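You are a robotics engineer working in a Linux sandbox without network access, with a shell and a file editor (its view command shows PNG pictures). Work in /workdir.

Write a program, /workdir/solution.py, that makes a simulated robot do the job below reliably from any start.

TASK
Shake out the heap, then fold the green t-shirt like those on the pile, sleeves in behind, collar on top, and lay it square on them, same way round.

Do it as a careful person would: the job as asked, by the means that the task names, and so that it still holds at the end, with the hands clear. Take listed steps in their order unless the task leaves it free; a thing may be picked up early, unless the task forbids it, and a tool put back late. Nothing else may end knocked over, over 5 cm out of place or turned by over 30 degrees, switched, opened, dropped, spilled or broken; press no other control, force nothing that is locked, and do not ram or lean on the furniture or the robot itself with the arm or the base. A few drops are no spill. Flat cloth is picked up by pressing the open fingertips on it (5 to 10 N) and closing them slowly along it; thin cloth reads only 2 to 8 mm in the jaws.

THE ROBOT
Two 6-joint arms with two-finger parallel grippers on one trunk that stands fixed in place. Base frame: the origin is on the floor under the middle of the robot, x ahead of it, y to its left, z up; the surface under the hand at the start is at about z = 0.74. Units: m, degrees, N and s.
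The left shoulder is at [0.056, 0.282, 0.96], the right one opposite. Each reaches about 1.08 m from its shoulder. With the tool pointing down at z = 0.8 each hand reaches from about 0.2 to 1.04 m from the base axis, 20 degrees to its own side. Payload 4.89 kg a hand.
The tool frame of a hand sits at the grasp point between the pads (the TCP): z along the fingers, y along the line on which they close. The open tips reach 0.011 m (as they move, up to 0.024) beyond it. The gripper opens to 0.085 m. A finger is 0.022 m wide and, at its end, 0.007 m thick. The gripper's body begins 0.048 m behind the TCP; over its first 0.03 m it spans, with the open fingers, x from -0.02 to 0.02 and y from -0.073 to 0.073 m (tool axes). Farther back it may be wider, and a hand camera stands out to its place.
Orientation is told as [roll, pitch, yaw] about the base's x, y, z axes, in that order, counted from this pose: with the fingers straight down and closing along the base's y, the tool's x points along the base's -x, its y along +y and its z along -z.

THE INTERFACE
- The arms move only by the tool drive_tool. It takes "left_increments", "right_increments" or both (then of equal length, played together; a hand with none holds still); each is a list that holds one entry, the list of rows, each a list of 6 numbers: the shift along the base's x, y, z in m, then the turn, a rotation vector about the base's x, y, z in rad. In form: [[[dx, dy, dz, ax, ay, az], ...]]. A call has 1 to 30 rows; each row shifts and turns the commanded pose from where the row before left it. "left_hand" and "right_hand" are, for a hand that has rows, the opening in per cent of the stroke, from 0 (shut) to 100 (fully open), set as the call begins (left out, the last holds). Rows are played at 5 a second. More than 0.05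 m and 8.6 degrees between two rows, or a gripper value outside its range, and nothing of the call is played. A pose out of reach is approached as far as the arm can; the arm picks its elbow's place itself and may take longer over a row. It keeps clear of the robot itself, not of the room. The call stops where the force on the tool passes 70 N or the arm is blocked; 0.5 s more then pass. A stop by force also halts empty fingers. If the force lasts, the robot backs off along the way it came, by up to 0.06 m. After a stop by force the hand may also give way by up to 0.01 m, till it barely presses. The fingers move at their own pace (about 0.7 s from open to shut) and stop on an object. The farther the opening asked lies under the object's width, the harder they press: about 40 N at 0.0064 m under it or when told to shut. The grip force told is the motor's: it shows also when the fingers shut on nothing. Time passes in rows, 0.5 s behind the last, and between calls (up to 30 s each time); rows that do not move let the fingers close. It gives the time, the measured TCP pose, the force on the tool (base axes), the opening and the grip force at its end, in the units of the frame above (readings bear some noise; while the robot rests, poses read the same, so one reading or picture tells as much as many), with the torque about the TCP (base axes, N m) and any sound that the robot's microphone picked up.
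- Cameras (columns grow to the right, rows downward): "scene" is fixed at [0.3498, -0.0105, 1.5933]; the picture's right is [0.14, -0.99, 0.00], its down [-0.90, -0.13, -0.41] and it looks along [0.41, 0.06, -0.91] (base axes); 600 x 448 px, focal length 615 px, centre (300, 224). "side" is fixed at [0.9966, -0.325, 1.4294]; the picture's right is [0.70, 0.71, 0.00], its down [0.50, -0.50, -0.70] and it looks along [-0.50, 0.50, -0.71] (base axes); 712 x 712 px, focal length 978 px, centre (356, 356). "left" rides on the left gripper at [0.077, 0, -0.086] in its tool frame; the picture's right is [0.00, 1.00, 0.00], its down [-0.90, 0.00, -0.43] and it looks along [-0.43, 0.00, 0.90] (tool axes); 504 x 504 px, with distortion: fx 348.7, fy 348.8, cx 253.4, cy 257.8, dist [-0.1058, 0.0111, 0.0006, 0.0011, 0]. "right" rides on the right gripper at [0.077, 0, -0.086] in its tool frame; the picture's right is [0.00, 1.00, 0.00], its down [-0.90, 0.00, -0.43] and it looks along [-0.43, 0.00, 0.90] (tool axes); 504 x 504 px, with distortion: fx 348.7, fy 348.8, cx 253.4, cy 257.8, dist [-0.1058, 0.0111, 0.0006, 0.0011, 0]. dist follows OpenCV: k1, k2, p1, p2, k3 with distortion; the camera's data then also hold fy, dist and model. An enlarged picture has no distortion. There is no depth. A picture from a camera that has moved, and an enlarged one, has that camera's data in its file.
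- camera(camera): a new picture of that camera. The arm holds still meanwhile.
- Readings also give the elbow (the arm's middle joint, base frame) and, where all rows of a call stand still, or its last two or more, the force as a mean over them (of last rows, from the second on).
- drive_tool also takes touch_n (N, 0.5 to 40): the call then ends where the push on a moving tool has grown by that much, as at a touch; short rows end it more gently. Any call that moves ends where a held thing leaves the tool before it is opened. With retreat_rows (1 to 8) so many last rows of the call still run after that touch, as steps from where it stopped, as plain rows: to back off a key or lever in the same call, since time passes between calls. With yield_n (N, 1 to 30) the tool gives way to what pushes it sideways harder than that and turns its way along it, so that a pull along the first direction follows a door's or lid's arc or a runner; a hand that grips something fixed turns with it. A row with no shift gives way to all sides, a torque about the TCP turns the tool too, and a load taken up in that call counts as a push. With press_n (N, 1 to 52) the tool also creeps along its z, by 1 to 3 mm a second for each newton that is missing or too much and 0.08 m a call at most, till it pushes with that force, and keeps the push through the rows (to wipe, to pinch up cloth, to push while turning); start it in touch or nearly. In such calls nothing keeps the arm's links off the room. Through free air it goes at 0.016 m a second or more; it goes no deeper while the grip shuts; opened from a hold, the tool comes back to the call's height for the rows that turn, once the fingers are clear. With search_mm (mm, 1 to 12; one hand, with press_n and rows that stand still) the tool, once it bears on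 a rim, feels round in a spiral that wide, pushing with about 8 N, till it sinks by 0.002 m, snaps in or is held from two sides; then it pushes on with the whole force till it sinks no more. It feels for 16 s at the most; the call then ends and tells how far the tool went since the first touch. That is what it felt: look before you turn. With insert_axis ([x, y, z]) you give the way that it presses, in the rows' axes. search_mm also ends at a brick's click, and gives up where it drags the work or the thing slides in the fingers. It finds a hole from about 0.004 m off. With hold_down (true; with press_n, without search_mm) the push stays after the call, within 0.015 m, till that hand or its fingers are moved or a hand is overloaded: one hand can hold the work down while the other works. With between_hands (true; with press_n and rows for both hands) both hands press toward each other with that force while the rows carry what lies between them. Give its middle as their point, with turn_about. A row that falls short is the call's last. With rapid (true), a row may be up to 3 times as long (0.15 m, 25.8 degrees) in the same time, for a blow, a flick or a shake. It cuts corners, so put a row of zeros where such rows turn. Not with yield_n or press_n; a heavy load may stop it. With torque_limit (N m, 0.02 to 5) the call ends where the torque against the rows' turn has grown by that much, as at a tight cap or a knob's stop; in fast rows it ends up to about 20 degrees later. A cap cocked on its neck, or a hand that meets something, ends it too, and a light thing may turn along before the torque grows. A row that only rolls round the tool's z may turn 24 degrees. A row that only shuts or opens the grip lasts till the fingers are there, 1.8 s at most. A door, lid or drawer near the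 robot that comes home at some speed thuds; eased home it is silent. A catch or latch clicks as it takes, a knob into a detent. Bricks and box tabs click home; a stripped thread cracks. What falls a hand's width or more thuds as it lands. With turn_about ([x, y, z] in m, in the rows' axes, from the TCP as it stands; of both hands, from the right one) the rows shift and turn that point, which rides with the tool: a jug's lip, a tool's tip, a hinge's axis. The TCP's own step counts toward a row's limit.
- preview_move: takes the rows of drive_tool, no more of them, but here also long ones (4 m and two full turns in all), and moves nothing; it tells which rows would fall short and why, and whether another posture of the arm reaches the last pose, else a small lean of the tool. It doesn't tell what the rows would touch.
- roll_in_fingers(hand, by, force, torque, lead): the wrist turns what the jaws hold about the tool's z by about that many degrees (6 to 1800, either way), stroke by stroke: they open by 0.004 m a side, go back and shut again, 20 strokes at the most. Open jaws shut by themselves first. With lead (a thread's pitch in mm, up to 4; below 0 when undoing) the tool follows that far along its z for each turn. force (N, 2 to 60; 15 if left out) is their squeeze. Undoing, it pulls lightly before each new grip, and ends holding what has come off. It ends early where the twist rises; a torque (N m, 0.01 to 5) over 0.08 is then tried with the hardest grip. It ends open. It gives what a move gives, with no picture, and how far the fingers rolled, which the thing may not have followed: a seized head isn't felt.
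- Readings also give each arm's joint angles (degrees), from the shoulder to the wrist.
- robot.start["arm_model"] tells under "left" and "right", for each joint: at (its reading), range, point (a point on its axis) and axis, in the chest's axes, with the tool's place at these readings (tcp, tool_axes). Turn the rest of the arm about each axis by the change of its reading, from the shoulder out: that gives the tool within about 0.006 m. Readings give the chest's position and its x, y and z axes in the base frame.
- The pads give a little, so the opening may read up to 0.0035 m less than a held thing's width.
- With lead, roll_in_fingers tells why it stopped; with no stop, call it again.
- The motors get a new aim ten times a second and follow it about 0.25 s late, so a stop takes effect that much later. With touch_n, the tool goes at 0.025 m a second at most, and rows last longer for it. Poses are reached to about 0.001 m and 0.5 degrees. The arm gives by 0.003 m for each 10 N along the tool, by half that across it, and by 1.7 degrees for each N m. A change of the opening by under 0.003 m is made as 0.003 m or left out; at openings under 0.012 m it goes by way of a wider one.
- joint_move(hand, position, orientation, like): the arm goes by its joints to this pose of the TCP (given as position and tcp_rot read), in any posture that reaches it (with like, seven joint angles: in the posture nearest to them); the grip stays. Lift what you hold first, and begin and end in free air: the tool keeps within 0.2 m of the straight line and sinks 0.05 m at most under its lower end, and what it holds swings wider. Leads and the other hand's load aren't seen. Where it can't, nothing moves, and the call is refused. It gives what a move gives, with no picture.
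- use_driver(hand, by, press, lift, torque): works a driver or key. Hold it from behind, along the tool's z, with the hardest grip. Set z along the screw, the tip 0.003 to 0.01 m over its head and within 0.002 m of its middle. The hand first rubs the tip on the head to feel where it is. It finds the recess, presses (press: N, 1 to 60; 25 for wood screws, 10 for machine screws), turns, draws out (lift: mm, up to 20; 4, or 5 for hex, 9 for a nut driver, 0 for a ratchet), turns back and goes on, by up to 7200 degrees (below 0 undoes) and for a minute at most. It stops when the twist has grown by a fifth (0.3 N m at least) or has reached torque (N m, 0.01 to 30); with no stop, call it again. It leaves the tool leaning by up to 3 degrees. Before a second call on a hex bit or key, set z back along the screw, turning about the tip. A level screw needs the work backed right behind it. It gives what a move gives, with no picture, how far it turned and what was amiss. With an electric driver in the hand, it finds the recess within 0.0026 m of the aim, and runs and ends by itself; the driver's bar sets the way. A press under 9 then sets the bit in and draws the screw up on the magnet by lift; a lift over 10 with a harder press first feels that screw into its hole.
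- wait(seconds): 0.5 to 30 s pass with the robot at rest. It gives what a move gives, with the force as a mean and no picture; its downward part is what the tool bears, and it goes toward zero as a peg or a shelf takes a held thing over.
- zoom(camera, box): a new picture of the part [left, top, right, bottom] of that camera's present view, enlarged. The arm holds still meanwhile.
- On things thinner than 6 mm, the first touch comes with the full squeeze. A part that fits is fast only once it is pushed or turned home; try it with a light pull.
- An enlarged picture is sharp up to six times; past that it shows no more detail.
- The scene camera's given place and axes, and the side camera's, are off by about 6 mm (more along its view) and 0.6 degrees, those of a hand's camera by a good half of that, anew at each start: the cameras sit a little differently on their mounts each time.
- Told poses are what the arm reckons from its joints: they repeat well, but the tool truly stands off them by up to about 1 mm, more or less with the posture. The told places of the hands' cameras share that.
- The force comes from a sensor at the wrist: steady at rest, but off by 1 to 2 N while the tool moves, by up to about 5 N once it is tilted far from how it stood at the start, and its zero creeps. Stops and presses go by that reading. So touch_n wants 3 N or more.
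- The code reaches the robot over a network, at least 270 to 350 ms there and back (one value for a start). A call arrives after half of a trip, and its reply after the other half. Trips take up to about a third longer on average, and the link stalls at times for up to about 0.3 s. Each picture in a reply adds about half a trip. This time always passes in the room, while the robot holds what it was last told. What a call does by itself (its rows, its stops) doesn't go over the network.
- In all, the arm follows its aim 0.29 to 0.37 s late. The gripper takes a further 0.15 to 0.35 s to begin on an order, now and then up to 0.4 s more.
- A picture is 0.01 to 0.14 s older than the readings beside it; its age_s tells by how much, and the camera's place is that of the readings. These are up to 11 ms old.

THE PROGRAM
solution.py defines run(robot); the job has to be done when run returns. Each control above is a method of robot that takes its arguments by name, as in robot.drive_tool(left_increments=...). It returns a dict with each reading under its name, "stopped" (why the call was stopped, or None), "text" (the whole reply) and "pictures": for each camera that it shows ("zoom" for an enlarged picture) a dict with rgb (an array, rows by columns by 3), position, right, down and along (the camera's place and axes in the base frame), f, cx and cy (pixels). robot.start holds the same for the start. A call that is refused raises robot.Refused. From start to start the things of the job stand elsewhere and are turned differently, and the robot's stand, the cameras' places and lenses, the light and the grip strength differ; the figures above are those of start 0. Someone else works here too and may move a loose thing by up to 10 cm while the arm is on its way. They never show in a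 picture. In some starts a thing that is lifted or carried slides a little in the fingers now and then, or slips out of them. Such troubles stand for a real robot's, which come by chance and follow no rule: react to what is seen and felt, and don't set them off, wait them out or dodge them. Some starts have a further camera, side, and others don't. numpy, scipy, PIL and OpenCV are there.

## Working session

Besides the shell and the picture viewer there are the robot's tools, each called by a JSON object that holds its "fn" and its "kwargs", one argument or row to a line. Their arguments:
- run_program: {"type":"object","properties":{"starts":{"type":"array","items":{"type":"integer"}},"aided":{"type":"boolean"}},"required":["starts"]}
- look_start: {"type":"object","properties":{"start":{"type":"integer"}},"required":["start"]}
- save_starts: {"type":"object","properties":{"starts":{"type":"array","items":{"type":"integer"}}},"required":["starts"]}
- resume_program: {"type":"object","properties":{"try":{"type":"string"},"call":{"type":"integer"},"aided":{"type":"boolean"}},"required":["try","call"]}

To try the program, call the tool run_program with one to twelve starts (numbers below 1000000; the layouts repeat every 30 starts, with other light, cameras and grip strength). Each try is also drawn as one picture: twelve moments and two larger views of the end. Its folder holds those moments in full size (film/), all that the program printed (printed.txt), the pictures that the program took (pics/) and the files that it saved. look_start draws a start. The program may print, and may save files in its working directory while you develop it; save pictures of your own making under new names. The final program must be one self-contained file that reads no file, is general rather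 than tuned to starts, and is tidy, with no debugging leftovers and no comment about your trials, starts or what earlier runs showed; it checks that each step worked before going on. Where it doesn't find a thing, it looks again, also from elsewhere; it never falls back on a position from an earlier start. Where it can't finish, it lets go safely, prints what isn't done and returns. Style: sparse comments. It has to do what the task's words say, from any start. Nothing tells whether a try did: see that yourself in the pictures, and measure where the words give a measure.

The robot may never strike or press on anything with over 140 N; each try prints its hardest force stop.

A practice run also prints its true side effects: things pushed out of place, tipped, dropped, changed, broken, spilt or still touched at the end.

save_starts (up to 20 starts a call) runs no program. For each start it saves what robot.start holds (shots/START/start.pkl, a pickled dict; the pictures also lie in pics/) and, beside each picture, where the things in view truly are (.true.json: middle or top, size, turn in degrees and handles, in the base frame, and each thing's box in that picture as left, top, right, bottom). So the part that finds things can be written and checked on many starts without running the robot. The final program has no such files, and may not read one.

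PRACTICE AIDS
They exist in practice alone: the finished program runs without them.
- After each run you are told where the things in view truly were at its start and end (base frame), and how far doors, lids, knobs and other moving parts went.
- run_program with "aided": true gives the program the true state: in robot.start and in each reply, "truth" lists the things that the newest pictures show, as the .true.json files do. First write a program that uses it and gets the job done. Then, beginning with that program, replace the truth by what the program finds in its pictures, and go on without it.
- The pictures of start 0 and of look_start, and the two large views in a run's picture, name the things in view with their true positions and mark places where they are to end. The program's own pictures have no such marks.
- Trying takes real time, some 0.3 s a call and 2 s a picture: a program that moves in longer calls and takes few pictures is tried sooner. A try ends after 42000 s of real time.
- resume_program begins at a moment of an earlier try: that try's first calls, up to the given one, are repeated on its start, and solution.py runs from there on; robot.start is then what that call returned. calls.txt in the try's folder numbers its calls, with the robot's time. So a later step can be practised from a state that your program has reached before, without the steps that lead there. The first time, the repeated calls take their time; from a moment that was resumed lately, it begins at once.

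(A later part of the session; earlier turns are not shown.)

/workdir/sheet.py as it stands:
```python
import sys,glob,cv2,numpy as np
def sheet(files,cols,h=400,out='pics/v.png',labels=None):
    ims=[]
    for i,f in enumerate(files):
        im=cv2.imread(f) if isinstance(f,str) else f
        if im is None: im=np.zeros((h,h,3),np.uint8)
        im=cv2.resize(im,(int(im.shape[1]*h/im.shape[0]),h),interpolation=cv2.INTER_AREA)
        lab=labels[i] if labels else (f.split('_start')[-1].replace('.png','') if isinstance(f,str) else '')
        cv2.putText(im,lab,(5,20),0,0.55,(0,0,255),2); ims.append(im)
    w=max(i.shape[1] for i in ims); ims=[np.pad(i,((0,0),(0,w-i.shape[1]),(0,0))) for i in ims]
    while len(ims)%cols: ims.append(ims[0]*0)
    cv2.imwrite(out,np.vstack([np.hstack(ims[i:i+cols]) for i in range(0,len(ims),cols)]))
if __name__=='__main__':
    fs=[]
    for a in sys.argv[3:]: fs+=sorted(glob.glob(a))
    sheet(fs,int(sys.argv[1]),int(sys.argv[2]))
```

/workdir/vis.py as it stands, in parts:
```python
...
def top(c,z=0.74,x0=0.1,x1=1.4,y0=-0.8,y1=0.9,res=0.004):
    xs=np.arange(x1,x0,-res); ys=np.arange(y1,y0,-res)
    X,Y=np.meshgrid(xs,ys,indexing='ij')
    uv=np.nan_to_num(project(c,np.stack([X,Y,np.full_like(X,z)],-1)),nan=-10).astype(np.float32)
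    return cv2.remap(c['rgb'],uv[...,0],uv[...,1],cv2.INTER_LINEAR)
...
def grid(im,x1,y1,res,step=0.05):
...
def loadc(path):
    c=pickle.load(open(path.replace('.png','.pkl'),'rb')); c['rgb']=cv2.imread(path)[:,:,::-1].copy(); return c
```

{"fn": "run_program", "kwargs": {
  "starts": [1,11,3,16,0,4,9,12,5,26,23,2],
  "aided": true
}}

```text
start 1: the program ran to its end; ended at 127 s after 60 calls; force stops 1, the hardest at 84 N; side effects: none; picture: runs/006_start1/film.png
truly, at the start (base frame, m): green t-shirt middle [0.853, 0.179, 0.772], its own corners (two of the hem, then the upper outer ends) [[0.774, 0.175, 0.741], [0.846, 0.184, 0.741], [0.902, 0.081, 0.741], [0.798, 0.256, 0.741]], the middle of its top edge [0.937, 0.157, 0.745], 21% lying open; folded blue t-shirt middle [0.764, -0.21, 0.779], turned -98.0 degrees; folded yellow t-shirt middle [0.774, -0.213, 0.758], turned -100.0 degrees; linen board middle [0.77, -0.206, 0.744], turned -99.0 degrees
truly, at the end (base frame, m): green t-shirt middle [0.851, -0.199, 0.787], its own corners (two of the hem, then the upper outer ends) [[0.761, -0.226, 0.807], [0.835, -0.277, 0.791], [1.016, -0.169, 0.75], [0.79, -0.104, 0.767]], the middle of its top edge [0.964, -0.178, 0.748], 35% lying open; folded blue t-shirt middle [0.764, -0.21, 0.779], turned -98.0 degrees; folded yellow t-shirt middle [0.774, -0.213, 0.758], turned -100.0 degrees; linen board middle [0.77, -0.206, 0.744], turned -99.0 degrees

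start 11: the program ran to its end; ended at 129 s after 62 calls; force stops 0; side effects: none; picture: runs/006_start11/film.png
truly, at the start (base frame, m): green t-shirt middle [0.847, 0.161, 0.772], its own corners (two of the hem, then the upper outer ends) [[0.926, 0.165, 0.741], [0.854, 0.156, 0.741], [0.798, 0.259, 0.741], [0.902, 0.084, 0.741]], the middle of its top edge [0.763, 0.183, 0.745], 20% lying open; folded blue t-shirt middle [0.75, -0.141, 0.779], turned -85.0 degrees; folded yellow t-shirt middle [0.762, -0.133, 0.758], turned -88.0 degrees; linen board middle [0.755, -0.136, 0.744], turned -86.0 degrees
truly, at the end (base frame, m): green t-shirt middle [0.807, -0.135, 0.796], its own corners (two of the hem, then the upper outer ends) [[0.746, -0.071, 0.791], [0.742, -0.143, 0.791], [0.95, -0.216, 0.75], [0.936, -0.07, 0.792]], the middle of its top edge [0.958, -0.117, 0.754], 31% lying open; folded blue t-shirt middle [0.75, -0.141, 0.779], turned -85.0 degrees; folded yellow t-shirt middle [0.762, -0.133, 0.758], turned -88.0 degrees; linen board middle [0.755, -0.136, 0.744], turned -86.0 degrees

start 3: the program ran to its end; ended at 142 s after 64 calls; force stops 3, the hardest at 105 N; side effects: tee pile was pushed out of place; picture: runs/006_start3/film.png
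truly, at the start (base frame, m): green t-shirt middle [0.853, 0.179, 0.772], its own corners (two of the hem, then the upper outer ends) [[0.774, 0.175, 0.741], [0.846, 0.184, 0.741], [0.902, 0.081, 0.741], [0.798, 0.256, 0.741]], the middle of its top edge [0.937, 0.157, 0.745], 21% lying open; folded blue t-shirt middle [0.815, -0.235, 0.779], turned -89.0 degrees; folded yellow t-shirt middle [0.825, -0.231, 0.758], turned -91.0 degrees; linen board middle [0.82, -0.23, 0.744], turned -90.0 degrees
truly, at the end (base frame, m): green t-shirt middle [0.823, -0.229, 0.768], its own corners (two of the hem, then the upper outer ends) [[0.961, -0.228, 0.78], [0.896, -0.166, 0.757], [0.849, -0.124, 0.76], [0.969, -0.238, 0.741]], the middle of its top edge [0.754, -0.254, 0.752], 26% lying open; linen board middle [0.819, -0.232, 0.744], turned -90.0 degrees; folded blue t-shirt middle [0.7, -0.403, 0.775], turned -97.0 degrees; folded yellow t-shirt middle [0.728, -0.389, 0.755], turned -95.0 degrees

start 16: the program ran to its end; ended at 125 s after 60 calls; force stops 1, the hardest at 70 N; side effects: none; picture: runs/006_start16/film.png
truly, at the start (base frame, m): green t-shirt middle [0.847, 0.161, 0.772], its own corners (two of the hem, then the upper outer ends) [[0.926, 0.166, 0.741], [0.854, 0.157, 0.741], [0.798, 0.259, 0.741], [0.902, 0.084, 0.741]], the middle of its top edge [0.763, 0.183, 0.745], 20% lying open; folded blue t-shirt middle [0.755, -0.159, 0.779], turned -82.0 degrees; folded yellow t-shirt middle [0.766, -0.148, 0.758], turned -84.0 degrees; linen board middle [0.759, -0.153, 0.744], turned -83.0 degrees
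truly, at the end (base frame, m): green t-shirt middle [0.73, -0.165, 0.803], its own corners (two of the hem, then the upper outer ends) [[0.749, -0.102, 0.791], [0.786, -0.229, 0.791], [0.796, -0.122, 0.796], [0.783, -0.133, 0.794]], the middle of its top edge [0.87, -0.168, 0.8], 34% lying open; folded blue t-shirt middle [0.755, -0.159, 0.779], turned -82.0 degrees; folded yellow t-shirt middle [0.766, -0.148, 0.758], turned -84.0 degrees; linen board middle [0.759, -0.153, 0.744], turned -83.0 degrees

start 0: the program crashed; ended at 83 s after 37 calls; force stops 0; side effects: child tee on the floor; picture: runs/006_start0/film.png
truly, at the start (base frame, m): green t-shirt middle [0.703, 0.079, 0.772], its own corners (two of the hem, then the upper outer ends) [[0.624, 0.075, 0.741], [0.696, 0.084, 0.741], [0.752, -0.019, 0.741], [0.648, 0.156, 0.741]], the middle of its top edge [0.787, 0.057, 0.745], 21% lying open; folded blue t-shirt middle [0.612, -0.264, 0.779], turned -78.0 degrees; folded yellow t-shirt middle [0.622, -0.252, 0.758], turned -81.0 degrees; linen board middle [0.616, -0.259, 0.744], turned -79.0 degrees
truly, at the end (base frame, m): green t-shirt middle [0.457, 0.038, 0.02], its own corners (two of the hem, then the upper outer ends) [[0.387, 0.088, 0.036], [0.569, -0.074, 0.012], [0.469, -0.101, 0.001], [0.368, 0.009, 0.019]], the middle of its top edge [0.434, 0.049, 0.016], 24% lying open; folded blue t-shirt middle [0.612, -0.264, 0.779], turned -78.0 degrees; folded yellow t-shirt middle [0.622, -0.252, 0.758], turned -81.0 degrees; linen board middle [0.616, -0.259, 0.744], turned -79.0 degrees
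Traceback (most recent call last):
  File "solution.py", line 298, in run
    k=L<0.08; vl,vr=np.percentile(Vv[k],[99,1]); l0=np.percentile(L[abs(Vv)<0.07],0.5); l1=np.percentile(L,99.7)
                                                    ~~~~~~~~~~~~~^^^^^^^^^^^^^^^^^^^^^
IndexError: index -1 is out of bounds for axis 0 with size 0

start 4: the program ran to its end; ended at 133 s after 60 calls; force stops 0; side effects: none; picture: runs/006_start4/film.png
truly, at the start (base frame, m): green t-shirt middle [0.697, 0.061, 0.772], its own corners (two of the hem, then the upper outer ends) [[0.776, 0.065, 0.741], [0.704, 0.056, 0.741], [0.648, 0.159, 0.741], [0.752, -0.016, 0.741]], the middle of its top edge [0.613, 0.083, 0.745], 20% lying open; folded blue t-shirt middle [0.655, -0.331, 0.779], turned -86.0 degrees; folded yellow t-shirt middle [0.667, -0.324, 0.758], turned -89.0 degrees; linen board middle [0.66, -0.326, 0.744], turned -87.0 degrees
truly, at the end (base frame, m): green t-shirt middle [0.743, -0.293, 0.787], its own corners (two of the hem, then the upper outer ends) [[0.776, -0.227, 0.775], [0.528, -0.299, 0.81], [0.745, -0.334, 0.795], [0.833, -0.199, 0.761]], the middle of its top edge [0.836, -0.289, 0.743], 35% lying open; folded blue t-shirt middle [0.655, -0.331, 0.779], turned -86.0 degrees; folded yellow t-shirt middle [0.667, -0.324, 0.758], turned -89.0 degrees; linen board middle [0.66, -0.326, 0.744], turned -87.0 degrees

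start 9: the program ran to its end; ended at 129 s after 64 calls; force stops 0; side effects: none; picture: runs/006_start9/film.png
truly, at the start (base frame, m): green t-shirt middle [0.697, 0.061, 0.772], its own corners (two of the hem, then the upper outer ends) [[0.776, 0.065, 0.741], [0.704, 0.056, 0.741], [0.648, 0.159, 0.741], [0.752, -0.016, 0.741]], the middle of its top edge [0.613, 0.083, 0.745], 20% lying open; folded blue t-shirt middle [0.615, -0.289, 0.779], turned -76.0 degrees; folded yellow t-shirt middle [0.625, -0.277, 0.758], turned -78.0 degrees; linen board middle [0.619, -0.284, 0.744], turned -77.0 degrees
truly, at the end (base frame, m): green t-shirt middle [0.685, -0.26, 0.789], its own corners (two of the hem, then the upper outer ends) [[0.604, -0.298, 0.838], [0.631, -0.319, 0.791], [0.842, -0.324, 0.741], [0.75, -0.225, 0.741]], the middle of its top edge [0.78, -0.153, 0.75], 34% lying open; folded blue t-shirt middle [0.615, -0.289, 0.779], turned -76.0 degrees; folded yellow t-shirt middle [0.625, -0.277, 0.758], turned -78.0 degrees; linen board middle [0.619, -0.284, 0.744], turned -77.0 degrees

start 12: the program ran to its end; ended at 132 s after 60 calls; force stops 0; side effects: none; picture: runs/006_start12/film.png
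truly, at the start (base frame, m): green t-shirt middle [0.697, 0.061, 0.772], its own corners (two of the hem, then the upper outer ends) [[0.776, 0.065, 0.741], [0.704, 0.056, 0.741], [0.648, 0.159, 0.741], [0.752, -0.016, 0.741]], the middle of its top edge [0.613, 0.083, 0.745], 20% lying open; folded blue t-shirt middle [0.679, -0.333, 0.779], turned -90.0 degrees; folded yellow t-shirt middle [0.689, -0.33, 0.758], turned -93.0 degrees; linen board middle [0.684, -0.328, 0.744], turned -92.0 degrees
truly, at the end (base frame, m): green t-shirt middle [0.649, -0.33, 0.805], its own corners (two of the hem, then the upper outer ends) [[0.759, -0.254, 0.792], [0.706, -0.421, 0.791], [0.623, -0.325, 0.808], [0.74, -0.34, 0.792]], the middle of its top edge [0.756, -0.355, 0.797], 28% lying open; folded blue t-shirt middle [0.679, -0.333, 0.779], turned -90.0 degrees; folded yellow t-shirt middle [0.689, -0.33, 0.758], turned -93.0 degrees; linen board middle [0.684, -0.328, 0.744], turned -92.0 degrees

start 5: the program ran to its end; ended at 121 s after 60 calls; force stops 0; side effects: none; picture: runs/006_start5/film.png
truly, at the start (base frame, m): green t-shirt middle [0.447, 0.011, 0.772], its own corners (two of the hem, then the upper outer ends) [[0.526, 0.015, 0.741], [0.454, 0.006, 0.741], [0.398, 0.109, 0.741], [0.502, -0.066, 0.741]], the middle of its top edge [0.363, 0.033, 0.745], 20% lying open; folded blue t-shirt middle [0.364, -0.366, 0.779], turned -81.0 degrees; folded yellow t-shirt middle [0.375, -0.355, 0.758], turned -83.0 degrees; linen board middle [0.368, -0.361, 0.744], turned -82.0 degrees
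truly, at the end (base frame, m): green t-shirt middle [0.441, -0.356, 0.8], its own corners (two of the hem, then the upper outer ends) [[0.503, -0.321, 0.77], [0.466, -0.412, 0.791], [0.504, -0.406, 0.743], [0.483, -0.281, 0.752]], the middle of its top edge [0.471, -0.351, 0.792], 25% lying open; folded blue t-shirt middle [0.364, -0.366, 0.779], turned -81.0 degrees; folded yellow t-shirt middle [0.375, -0.355, 0.758], turned -83.0 degrees; linen board middle [0.368, -0.361, 0.744], turned -82.0 degrees

start 26: the program ran to its end; ended at 135 s after 64 calls; force stops 0; side effects: none; picture: runs/006_start26/film.png
truly, at the start (base frame, m): green t-shirt middle [0.447, 0.011, 0.772], its own corners (two of the hem, then the upper outer ends) [[0.526, 0.016, 0.741], [0.454, 0.007, 0.741], [0.398, 0.109, 0.741], [0.502, -0.066, 0.741]], the middle of its top edge [0.363, 0.033, 0.745], 20% lying open; folded blue t-shirt middle [0.415, -0.385, 0.779], turned -89.0 degrees; folded yellow t-shirt middle [0.425, -0.38, 0.758], turned -91.0 degrees; linen board middle [0.42, -0.38, 0.744], turned -90.0 degrees
truly, at the end (base frame, m): green t-shirt middle [0.606, -0.336, 0.769], its own corners (two of the hem, then the upper outer ends) [[0.55, -0.365, 0.747], [0.427, -0.386, 0.831], [0.677, -0.291, 0.777], [0.723, -0.237, 0.751]], the middle of its top edge [0.632, -0.218, 0.742], 29% lying open; folded blue t-shirt middle [0.415, -0.385, 0.779], turned -89.0 degrees; folded yellow t-shirt middle [0.425, -0.38, 0.758], turned -91.0 degrees; linen board middle [0.42, -0.38, 0.744], turned -90.0 degrees

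start 23: the program ran to its end; ended at 125 s after 60 calls; force stops 0; side effects: none; picture: runs/006_start23/film.png
truly, at the start (base frame, m): green t-shirt middle [0.747, 0.011, 0.772], its own corners (two of the hem, then the upper outer ends) [[0.826, 0.015, 0.741], [0.754, 0.006, 0.741], [0.698, 0.109, 0.741], [0.802, -0.066, 0.741]], the middle of its top edge [0.663, 0.033, 0.745], 20% lying open; folded blue t-shirt middle [0.715, -0.385, 0.779], turned -89.0 degrees; folded yellow t-shirt middle [0.725, -0.381, 0.758], turned -91.0 degrees; linen board middle [0.72, -0.38, 0.744], turned -90.0 degrees
truly, at the end (base frame, m): green t-shirt middle [0.717, -0.385, 0.806], its own corners (two of the hem, then the upper outer ends) [[0.786, -0.281, 0.774], [0.807, -0.446, 0.795], [0.853, -0.457, 0.785], [0.706, -0.42, 0.8]], the middle of its top edge [0.82, -0.391, 0.791], 29% lying open; folded blue t-shirt middle [0.715, -0.385, 0.779], turned -89.0 degrees; folded yellow t-shirt middle [0.725, -0.381, 0.758], turned -91.0 degrees; linen board middle [0.72, -0.38, 0.744], turned -90.0 degrees

start 2: the program ran to its end; ended at 130 s after 62 calls; force stops 3, the hardest at 81 N; side effects: none; picture: runs/006_start2/film.png
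truly, at the start (base frame, m): green t-shirt middle [0.703, -0.021, 0.772], its own corners (two of the hem, then the upper outer ends) [[0.624, -0.025, 0.741], [0.696, -0.016, 0.741], [0.752, -0.119, 0.741], [0.648, 0.056, 0.741]], the middle of its top edge [0.787, -0.043, 0.745], 21% lying open; folded blue t-shirt middle [0.618, -0.389, 0.779], turned -72.0 degrees; folded yellow t-shirt middle [0.627, -0.378, 0.758], turned -75.0 degrees; linen board middle [0.621, -0.383, 0.744], turned -73.0 degrees
truly, at the end (base frame, m): green t-shirt middle [0.609, -0.421, 0.806], its own corners (two of the hem, then the upper outer ends) [[0.612, -0.292, 0.788], [0.635, -0.355, 0.791], [0.654, -0.381, 0.8], [0.788, -0.386, 0.754]], the middle of its top edge [0.595, -0.469, 0.817], 27% lying open; folded blue t-shirt middle [0.618, -0.389, 0.779], turned -72.0 degrees; folded yellow t-shirt middle [0.627, -0.378, 0.758], turned -75.0 degrees; linen board middle [0.621, -0.383, 0.744], turned -73.0 degrees
```

```bash
cd /workdir; ls runs | tail -12 | tr '\n' ' '; python3 sheet.py 4 400 'runs/006_*/c*_lay2_left.png'; cp pics/v.png pics/v2.png;  python3 sheet.py 6 300 'runs/006_*/c*_lay1_left.png'
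```

```text
006_start0 006_start1 006_start11 006_start12 006_start16 006_start2 006_start23 006_start26 006_start3 006_start4 006_start5 006_start9 
```

```bash
cd /workdir; cat > tv.py <<'E'
"""tv.py RUN TAG [cols] : rectified top views centred on the green cloth"""
import sys,glob,cv2,numpy as np
from vis import *
from sheet import sheet
def view(f,z=0.746,half=0.31,res=0.0016):
    c=loadc(f); t=top(c,z,0.1,1.4,-0.8,0.9,0.004).astype(float)
    m=((t[...,1]-t[...,0])/(t[...,1]+t[...,0]+8)>0.16)&(t[...,1]>1.03*t[...,2])
    n,lab,st,cen=cv2.connectedComponentsWithStats(m.astype(np.uint8))
    if n<2: x,y=0.7,0.2
    else:
        k=1+np.argmax(st[1:,4]); x=1.4-(st[k,1]+st[k,3]/2)*0.004; y=0.9-(st[k,0]+st[k,2]/2)*0.004
    return grid(top(c,z,x-half,x+half,y-half,y+half,res),x+half,y+half,res,0.1)
if __name__=='__main__':
    fs=[]
    for tag in sys.argv[2].split(','): fs+=glob.glob(f'runs/{sys.argv[1]}/c*_{tag}.png')
    fs.sort(key=lambda f:(int(f.split('_start')[1].split('/')[0]),f))
    half=float(sys.argv[4]) if len(sys.argv)>4 else 0.31; z=float(sys.argv[5]) if len(sys.argv)>5 else 0.746
    px=int(sys.argv[6]) if len(sys.argv)>6 else 380
    sheet([view(f,z,half,2*half/px) for f in fs],int(sys.argv[3]),px,labels=[f.split('_start')[1][:-4] for f in fs])
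E
python3 tv.py '006_*' lay2_left 4; cp pics/v.png pics/v2.png; python3 tv.py '006_*' lay1_left 6 0.31 0.746 290; grep -h -E "STOP|OFF" runs/006_*/log.txt | grep -v "changed by as much" | cut -c1-60,120-220 | head -40
```

```text
   OFF left [0.867 0.268 0.785]
   OFF right [0.383 0.268 0.785]
   OFF left [0.605 0.098 1.2  ]
   OFF right [ 0.5  -0.3   1.05]
12 hem_to   t=25.6 r=1301 | [0.754, 0.057, 1.066] F[-0.3, -139.6 STOP stopped in row 3 (left hand): the arm was blocked (arm near the other arm);
13 hem_pr   t=27.3 r=1309 | [0.704, 0.045, 1.0] F[0.0, -0.6,.6 STOP stopped in row 4 (right hand): the arm was blocked (hand on the other arm);
15 lift2    t=30.1 r=1323 | [0.704, 0.045, 0.998] F[0.1, -0.0.0 STOP stopped in row 1 (left hand): the arm was blocked (arm near the other arm);
   OFF left [ 1.221 -0.091  0.778]
   OFF right [ 0.563 -0.066  0.779]
   OFF left [1.018 0.321 0.784]
   OFF right [0.527 0.317 0.785]
22 side1_to t=48.5 r=1850 | [0.883, 0.323, 1.026] F[0.7, 2.25.7 STOP stopped in row 6 (left hand): the arm was blocked (arm near the other arm);
23 side1_pr t=51.1 r=1886 | [0.957, 0.377, 0.775] F[-0.1, -0op36.0 STOP stopped in row 9 (right hand): the force on the tool passed its limit at 84
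24 side1_sh t=53.5 r=1972 | [0.958, 0.375, 0.772] F[0.3, -0..0 STOP stopped in row 1 (right hand): the arm was blocked (hand on the other arm);
   OFF left [0.962 0.26  0.786]
   OFF right [0.639 0.289 0.777]
   OFF right [0.638 0.316 0.852]
   OFF left [0.743 0.204 1.2  ]
   OFF right [ 0.5  -0.3   1.05]
   OFF left [1.01  0.377 0.784]
   OFF right [0.533 0.375 0.785]
   OFF left [0.725 0.207 1.2  ]
   OFF right [ 0.5  -0.3   1.05]
   OFF left [0.867 0.25  0.785]
   OFF right [0.383 0.25  0.785]
   OFF right [0.383 0.066 1.017]
   OFF left [0.605 0.08  1.2  ]
   OFF right [ 0.5  -0.3   1.05]
   OFF left [1.009 0.366 0.784]
   OFF right [0.535 0.364 0.785]
   OFF left [0.715 0.196 1.2  ]
   OFF right [ 0.5  -0.3   1.05]
22 side1_to t=48.2 r=1988 | [0.861, 0.383, 1.024] F[-1.0, 1.p35.5 STOP stopped in row 6 (left hand): the arm was blocked (arm near the other arm);
23 side1_pr t=50.8 r=2018 | [0.914, 0.441, 0.765] F[-0.3, 0.6.0 STOP stopped in row 9 (left hand): the force on the tool passed its limit at 70 
   OFF left [0.864 0.25  0.785]
   OFF right [0.386 0.25  0.785]
   OFF left [0.605 0.08  1.2  ]
   OFF right [ 0.5  -0.3   1.05]
   OFF left [ 0.47  -0.032  0.779]
   OFF right [ 0.756 -0.075  0.779]
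```

View /workdir/pics/v.png

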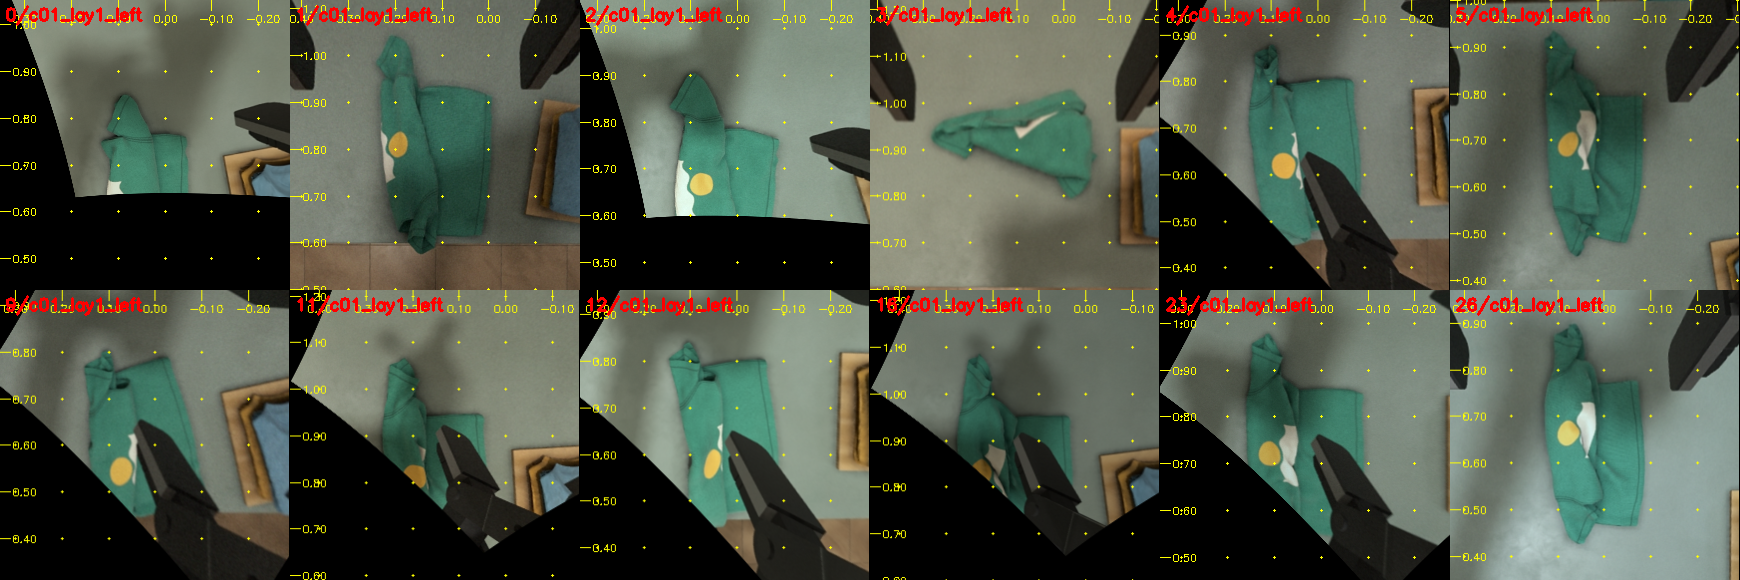

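View /workdir/pics/v2.png

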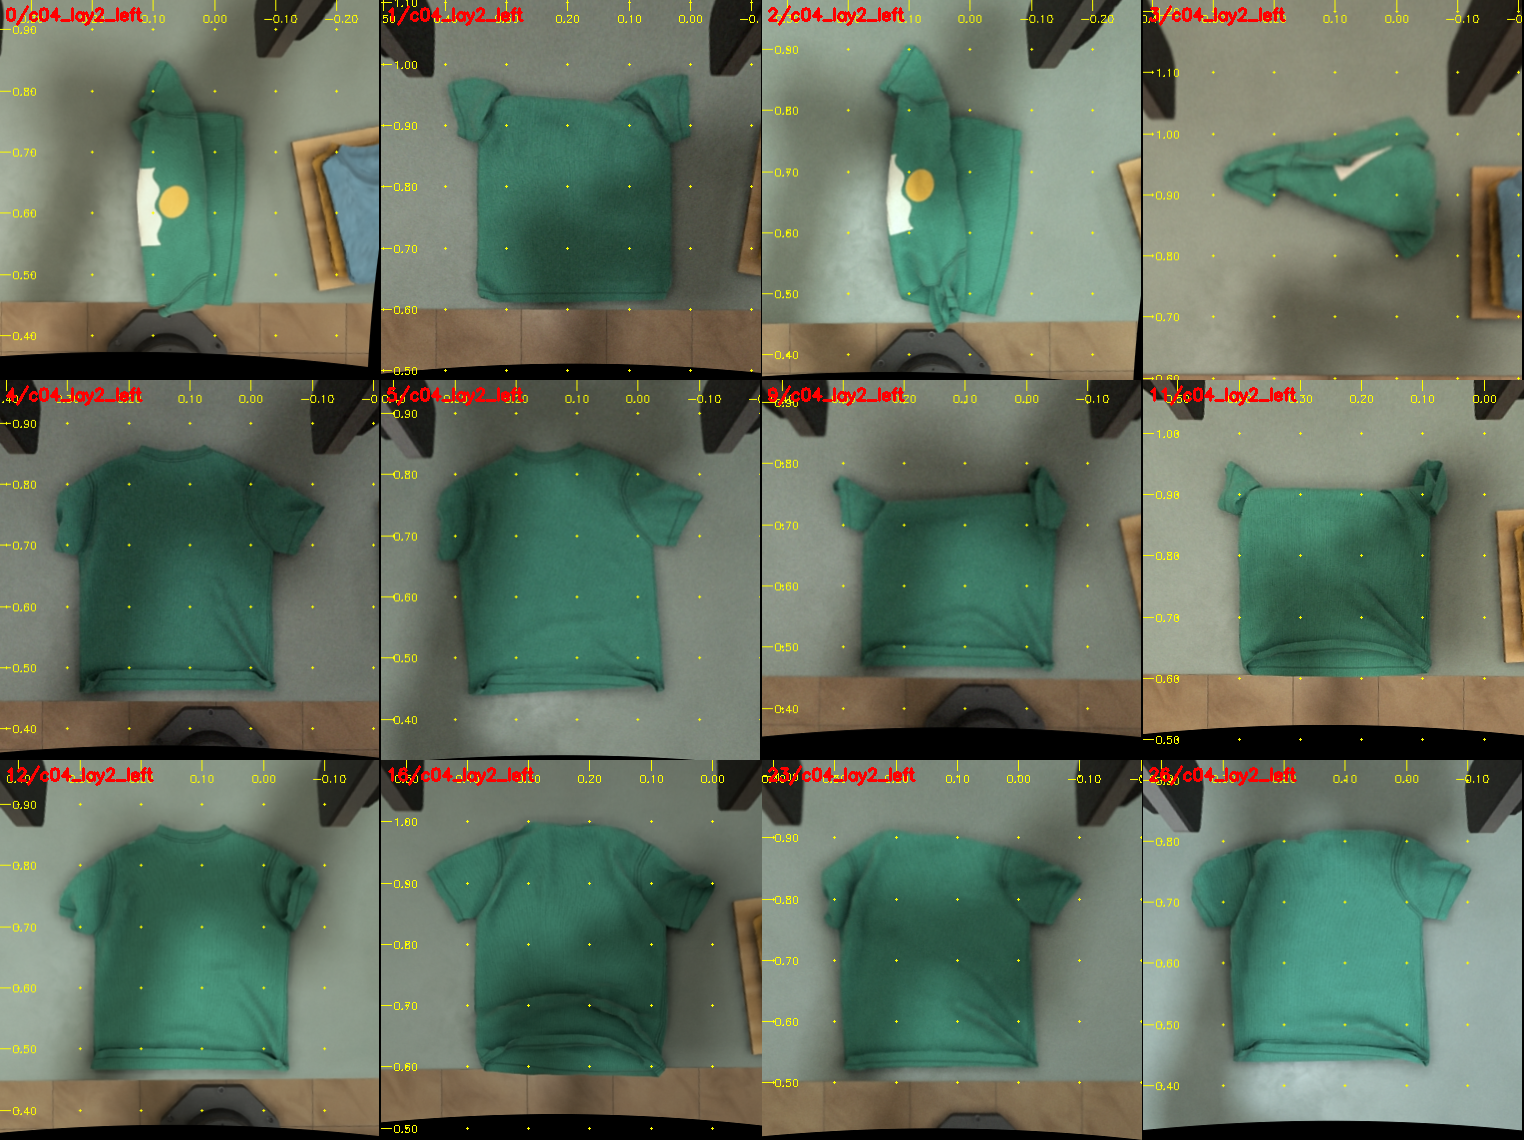

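```bash
cd /workdir; ls; cat lib1.py; cat lib2.py
```

```text
dry.py
dry2.py
e1.py
e2.py
keys.py
lib0.py
lib1.py
lib2.py
pics
runs
sheet.py
shots
solution.py
start0
tv.py
vis.py
import numpy as np, cv2, time, pickle
from scipy.spatial.transform import Rotation as Rot
R0=np.diag([-1.,1,-1])
HANDS=('left','right')
UP=np.array([0,0,1.])
BASE={'left':np.array([0.06,0.42,0.96]),'right':np.array([0.06,-0.42,0.96])}
def rot(roll=0,pitch=0,yaw=0): return Rot.from_euler('xyz',[roll,pitch,yaw],degrees=True).as_matrix()@R0
def unit(v): v=np.asarray(v,float); return v/np.linalg.norm(v)
def v3(p,z): return np.array([p[0],p[1],z],float)
def extension(h,p,R):
    w=np.asarray(p)-0.242*R[:,2]-BASE[h]
    r=np.hypot(w[0],w[1]); sg=1 if h=='left' else -1
    a=np.arctan2(w[1],w[0])+sg*np.arcsin(min(1,0.134/r))
    u=np.array([np.cos(a),np.sin(a),0]); n=np.cross(UP,u)
    a5=np.cross(R[:,2],n); a5=unit(a5)
    w1=w-0.1*a5
    return np.hypot(w1@u,w1[2])
def lean(h,p,R,limit=0.775,most=85):
    d=unit(v3(np.asarray(p)-BASE[h],0)); ax=np.cross(d,UP)
    best=None
    for t in np.arange(0,most+1,1.0):
        Q=Rot.from_rotvec(ax*np.radians(t)).as_matrix()@R
        e=extension(h,p,Q)
        if e<=limit: return Q
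        if best is None or e<best[0]: best=(e,Q)
    return best[1]
class Rig:
    def __init__(s,robot):
        s.r=robot; s.last=robot.start; s.t0=time.time(); s.f=open('log.txt','w'); s.sync(); s.n=0; s.pn=0
    def sync(s,hs=HANDS):
        if not hasattr(s,'cmd'): s.cmd={}
        for h in hs: s.cmd[h]=(s.pos(h),s.ori(h))
    def say(s,*a): print(*a,file=s.f,flush=True)
    def pos(s,h): return np.array(s.last[h+'_position'],float)
    def ori(s,h): return rot(*s.last[h+'_tcp_rot'])
    def drive(s,tag='',**k):
        s.last=s.r.drive_tool(**k); s.n+=1
        s.log(tag)
        return s.last
    def play(s,paths,tag='',grip={},**k):
        """paths: hand -> list of (p,R) per row"""
        n=max(len(v) for v in paths.values())
        paths={h:v+[v[-1]]*(n-len(v)) for h,v in paths.items()}
        for i in range(0,n,30):
            a={}
            for h,v in paths.items():
                p,R=s.cmd[h]; rows=[]
                for q,Q in v[i:i+30]:
                    rows.append(np.r_[q-p,Rot.from_matrix(Q@R.T).as_rotvec()].tolist()); p,R=q,Q
                s.cmd[h]=(p,R); a[h+'_increments']=[rows]
                if h in grip and i==0: a[h+'_hand']=float(grip[h])
            r=s.drive(tag,**a,**k)
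            if r['stopped'] or 'press_n' in k: s.sync(list(paths))
            for h in paths:
                if np.linalg.norm(s.cmd[h][0]-s.pos(h))>0.01: s.say('   OFF',h,s.cmd[h][0].round(3)); s.sync([h])
            if r['stopped']: break
        return r
    def plan(s,legs,step=0.048,turn=8.3,start=None):
        """legs: list of dict hand->(p,R) with optional n / step"""
        hs=[h for h in HANDS if any(h in l for l in legs)]
        cur={h:(start or s.cmd)[h] for h in hs}; out={h:[] for h in hs}
        for l in legs:
            tgt={}
            for h in hs:
                g=l.get(h,cur[h]); p,R=g if isinstance(g,tuple) else (g,None)
                tgt[h]=(cur[h][0] if p is None else np.array(p,float),cur[h][1] if R is None else R)
            rv={h:Rot.from_matrix(tgt[h][1]@cur[h][1].T).as_rotvec() for h in hs}
            n=max(l.get('n',1),*[int(np.ceil(max(np.linalg.norm(tgt[h][0]-cur[h][0])/l.get('step',step),np.degrees(np.linalg.norm(rv[h]))/turn)-1e-6)) for h in hs])
            for i in range(1,n+1):
                for h in hs: out[h].append((cur[h][0]+(tgt[h][0]-cur[h][0])*i/n,Rot.from_rotvec(rv[h]*i/n).as_matrix()@cur[h][1]))
            cur=tgt
        return out
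    def go(s,*legs,tag='',grip={},rapid=False,**k):
        if rapid: return s.play(s.plan(legs,0.145,25),tag,grip,rapid=True,**k)
        return s.play(s.plan(legs),tag,grip,**k)
    def hold(s,hs,n=1,tag='',grip={},**k):
        return s.play({h:[s.cmd[h]]*n for h in hs},tag,grip,**k)
    def cam(s,c,tag=''):
        r=s.r.camera(camera=c); s.n+=1; s.tr=r.get('truth')
        p=r['pictures'][c]; s.pn+=1
        pickle.dump({k:v for k,v in p.items() if k!='rgb'},open('c%02d_%s_%s.pkl'%(s.pn,tag,c),'wb')); cv2.imwrite('c%02d_%s_%s.png'%(s.pn,tag,c),p['rgb'][:,:,::-1])
        s.say('%d cam'%s.n,c,tag,s.ts(s.tr)); return p
    def shirt(s,t=None):
        t=t or s.last.get('truth') or []
        for x in t:
            if 'green' in x['name']: return x
    def ts(s,t):
        x=s.shirt(t)
        return '' if x is None else 'own %s neck %s open %s top %s'%(x.get('own_corners'),x.get('neck'),x.get('lies_open'),x.get('top_z'))
    def log(s,tag=''):
        L=s.last
        s.say('%d %-8s t=%.1f r=%.0f'%(s.n,tag,L['t'],time.time()-s.t0),*['| %s F%s op%.1f'%(np.round(L[h+'_position'],3).tolist(),L[h+'_ft_force'],1000*L[h+'_opening']) for h in HANDS],('STOP '+L['stopped'][:75]) if L['stopped'] else '')
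        s.say('      ',s.ts(L.get('truth')))
def yaw_for(close_dir,near=0):
    a=np.degrees(np.arctan2(close_dir[1],close_dir[0]))-90
    return (a-near+90)%180-90+near
def tip(w): return 0.0245-(0.0569-np.sqrt(0.05715**2-(w/2-0.0055)**2))
from scipy import ndimage as ndi
TZ=0.74
def turn(axis,deg): return Rot.from_rotvec(unit(axis)*np.radians(deg)).as_matrix()
def ang(v): return np.degrees(np.arctan2(v[1],v[0]))
def dirv(a): return np.array([np.cos(np.radians(a)),np.sin(np.radians(a))])
def wrap(a): return (a+180)%360-180
def perp(u): return np.array([-u[1],u[0]])
BALL_R=np.array([.02,.045,.045,.045,.045,.05,.045,.025,.05,.045,.05,.045,.045,.045,.045,.045])
def arm_shape(h,p,R):
    """For tool poses (n,3),(n,3,3): stretch of the arm, wrist roll and balls that cover it."""
    side=1 if h=='left' else -1
    x,z=R[:,:,0],R[:,:,2]
    wrist=p-0.242*z; w=wrist-BASE[h]
    a=np.arctan2(w[:,1],w[:,0])+side*np.arcsin(np.minimum(1,0.134/np.hypot(w[:,0],w[:,1])))
    n=np.stack([-np.sin(a),np.cos(a),0*a],-1)
    link=np.cross(z,n); bend=np.linalg.norm(link,axis=1); link/=bend[:,None]
    roll=np.degrees(np.arctan2((np.cross(-x,link)*z).sum(1),(-x*link).sum(1)))
    w2=wrist-0.1*link; w1=w2+0.127*side*n
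    d=w1-BASE[h]; stretch=np.linalg.norm(d,axis=1); e=d/stretch[:,None]
    span=np.clip(stretch,0.1,0.816); along=(span**2+0.425**2-0.392**2)/(2*span)
    elbow=BASE[h]+along[:,None]*e+np.sqrt(np.maximum(0,0.425**2-along**2))[:,None]*np.cross(e,n)
    balls=[p-k*z for k in (0,.05,.1,.15,.2,.242,.28)]+[p+0.077*x-0.086*z,w2,w2-0.04*side*n,w1,w1+0.04*side*n]+[w1+(elbow-w1)*k for k in (.25,.5,.75,1)]
    balls=np.stack(balls,1)
    low=(balls[:,1:,2]-BALL_R[1:]).min(1)
    strain=4000*np.maximum(0,stretch-0.787)+3*np.maximum(0,abs(roll)-150)+4000*np.maximum(0,TZ+0.008-low)+300*np.maximum(0,0.45-bend)
    return strain,balls
def choose(options):
    """options: hand -> (p,R,cost); the cheapest poses that keep the arms apart"""
    cost={}; balls={}
    for h,(p,R,c) in options.items():
        st,balls[h]=arm_shape(h,p,R); cost[h]=c+st
    pick={h:int(np.argmin(c)) for h,c in cost.items()}
    def crowd(h,idx,o):
        d=np.linalg.norm(balls[h][idx][:,:,None]-balls[o][pick[o]],axis=-1)-BALL_R[:,None]-BALL_R
        return 1500*np.maximum(0,0.04-d.min((1,2)))
    if len(options)==2 and crowd('left',[pick['left']],'right')[0]>0:
        for h,o in (('right','left'),('left','right'))*2:
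            idx=np.argsort(cost[h])[:250]
            pick[h]=int(idx[np.argmin(cost[h][idx]+crowd(h,idx,o))])
    return {h:(options[h][0][i],options[h][1][i]) for h,i in pick.items()}
_g=np.stack(np.meshgrid(np.arange(-80,81,4.),np.arange(-80,81,4.),[0.]),-1).reshape(-1,3)
_g=_g[np.linalg.norm(_g,axis=1)<=82]
LEAN_COST=np.linalg.norm(_g,axis=1); LEANS=Rot.from_rotvec(_g,degrees=True).as_matrix()
def reach(wish):
    """wish: hand -> (fingertip point, R). Leans the tools as far as needed."""
    o={}
    for h,(G,R) in wish.items():
        Q=LEANS@R; o[h]=(np.asarray(G,float)-0.02*Q[:,:,2],Q,LEAN_COST*0.5+LEAN_COST**2/80)
    return choose(o)
def carry(h,G,R,*a,**k): return reach({h:(G,R)})[h]
def pinch_options(h,pt,close,w,z=TZ,near=None,tilt0=0,free=50):
    y0=ang(close)-90
    ref=ang(np.asarray(pt)-BASE[h][:2]) if near is None else near
    y0=(y0-ref+90)%180-90+ref
    dy,t=[a.ravel() for a in np.meshgrid(np.arange(-free,free+1,5.),np.arange(-38,39,2.))]
    R=Rot.from_euler('xyz',np.stack([0*t,-t,y0+dy],-1),degrees=True).as_matrix()@R0
    fwd=np.stack([np.cos(np.radians(y0+dy)),np.sin(np.radians(y0+dy)),0*t],-1)
    p=v3(pt,z)-tip(w)*R[:,:,2]+UP*0.011*np.sin(np.radians(abs(t)))[:,None]+fwd*0.005*np.clip(t/10,-1,1)[:,None]
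    return p,R,abs(dy)*0.6+abs(t-tilt0)
def pinch_poses(o):
    P=choose(o); out={}
    for h,(p,R) in P.items():
        e=Rot.from_matrix(R@R0.T).as_euler('xyz',degrees=True); out[h]=(p,R,round(e[2]),round(-e[1]))
    return out
def pinch_pose(h,*a,**k): return pinch_poses({h:pinch_options(h,*a,**k)})[h]
def clampyaw(h,G,yaw):
    r=ang(np.asarray(G)[:2]-BASE[h][:2])+(10 if h=='left' else -10)
    return np.clip(yaw,r-135,r+135)
def project(c,P):
    d=P-np.asarray(c['position'])
    z=d@np.asarray(c['along']); z=np.where(z>1e-3,z,np.nan)
    x=d@np.asarray(c['right'])/z; y=d@np.asarray(c['down'])/z
    if 'dist' in c:
        k1,k2,p1,p2,k3=c['dist']; r2=x*x+y*y
        g=np.where(r2<1.6,1+k1*r2+k2*r2*r2+k3*r2**3,np.nan)
        x,y=x*g+2*p1*x*y+p2*(r2+2*x*x), y*g+p1*(r2+2*y*y)+2*p2*x*y
    return np.stack([c['cx']+c['f']*x,c['cy']+c.get('fy',c['f'])*y],-1)
RES=0.002; GX=np.arange(0.15,1.3,RES); GY=np.arange(-0.7,0.8,RES)
def topview(c,z):
    X,Y=np.meshgrid(GX,GY,indexing='ij')
    uv=np.nan_to_num(project(c,np.stack([X,Y,np.full_like(X,z)],-1)),nan=-10).astype(np.float32)
    return cv2.remap(cv2.GaussianBlur(c['rgb'],(0,0),0.7),uv[...,0],uv[...,1],cv2.INTER_LINEAR)
def green_pts(c,z,near):
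    im=topview(c,z).astype(float); r,g_,b=im[...,0],im[...,1],im[...,2]
    m=((g_-r)/(g_+r+8)>0.16)&(g_>1.03*b)&(g_>25)
    m=ndi.binary_opening(m,iterations=1); lab,n=ndi.label(m)
    X,Y=np.meshgrid(GX,GY,indexing='ij'); wgt=np.exp(-((X-near[0])**2+(Y-near[1])**2)/0.08)
    k=1+np.argmax(ndi.sum(wgt,lab,np.arange(1,n+1))); m=ndi.binary_fill_holes(lab==k)
    return np.stack([X[m],Y[m]],-1)
def pinch(g,P,w,tag,inward=None,force=7,high=0.07,first=None):
    """P: hand->(p,R,...)"""
    hs=list(P); up=reach({h:(P[h][0]+0.02*P[h][1][:,2]+UP*high,P[h][1]) for h in hs})
    legs=([first] if first else [])+[up,{h:(P[h][0]-0.016*P[h][1][:,2],P[h][1]) for h in hs}|{'n':2}]
    g.go(*legs,tag=tag+'_to',grip={h:w/0.085*100 for h in hs},rapid=True)
    g.go({h:(P[h][0]-0.003*P[h][1][:,2],P[h][1]) for h in hs}|{'n':2},{'n':2},tag=tag+'_pr',press_n=force)
    if inward is None: g.hold(hs,1,tag+'_sh',{h:0 for h in hs},press_n=force)
    else: g.go({h:g.cmd[h][0]+v3(inward[h],0) for h in hs}|{'n':3},{'n':2},tag=tag+'_sh',grip={h:0 for h in hs},press_n=force)
    if max(g.last[h+'_opening'] for h in hs)>0.02: g.hold(hs,1,tag+'_s2',{h:0 for h in hs},press_n=force)
def tips(g,h): return g.cmd[h][0]+0.02*g.cmd[h][1][:,2]
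def look_pose(c,z=1.2):
    for back in np.arange(0.02,0.3,0.01):
        p=np.array([c[0]-back,c[1],z]); R=rot(0,10-(back-0.02)*100,0)
        if extension('left',p,R)<0.79: return p,R
    return p,R
```

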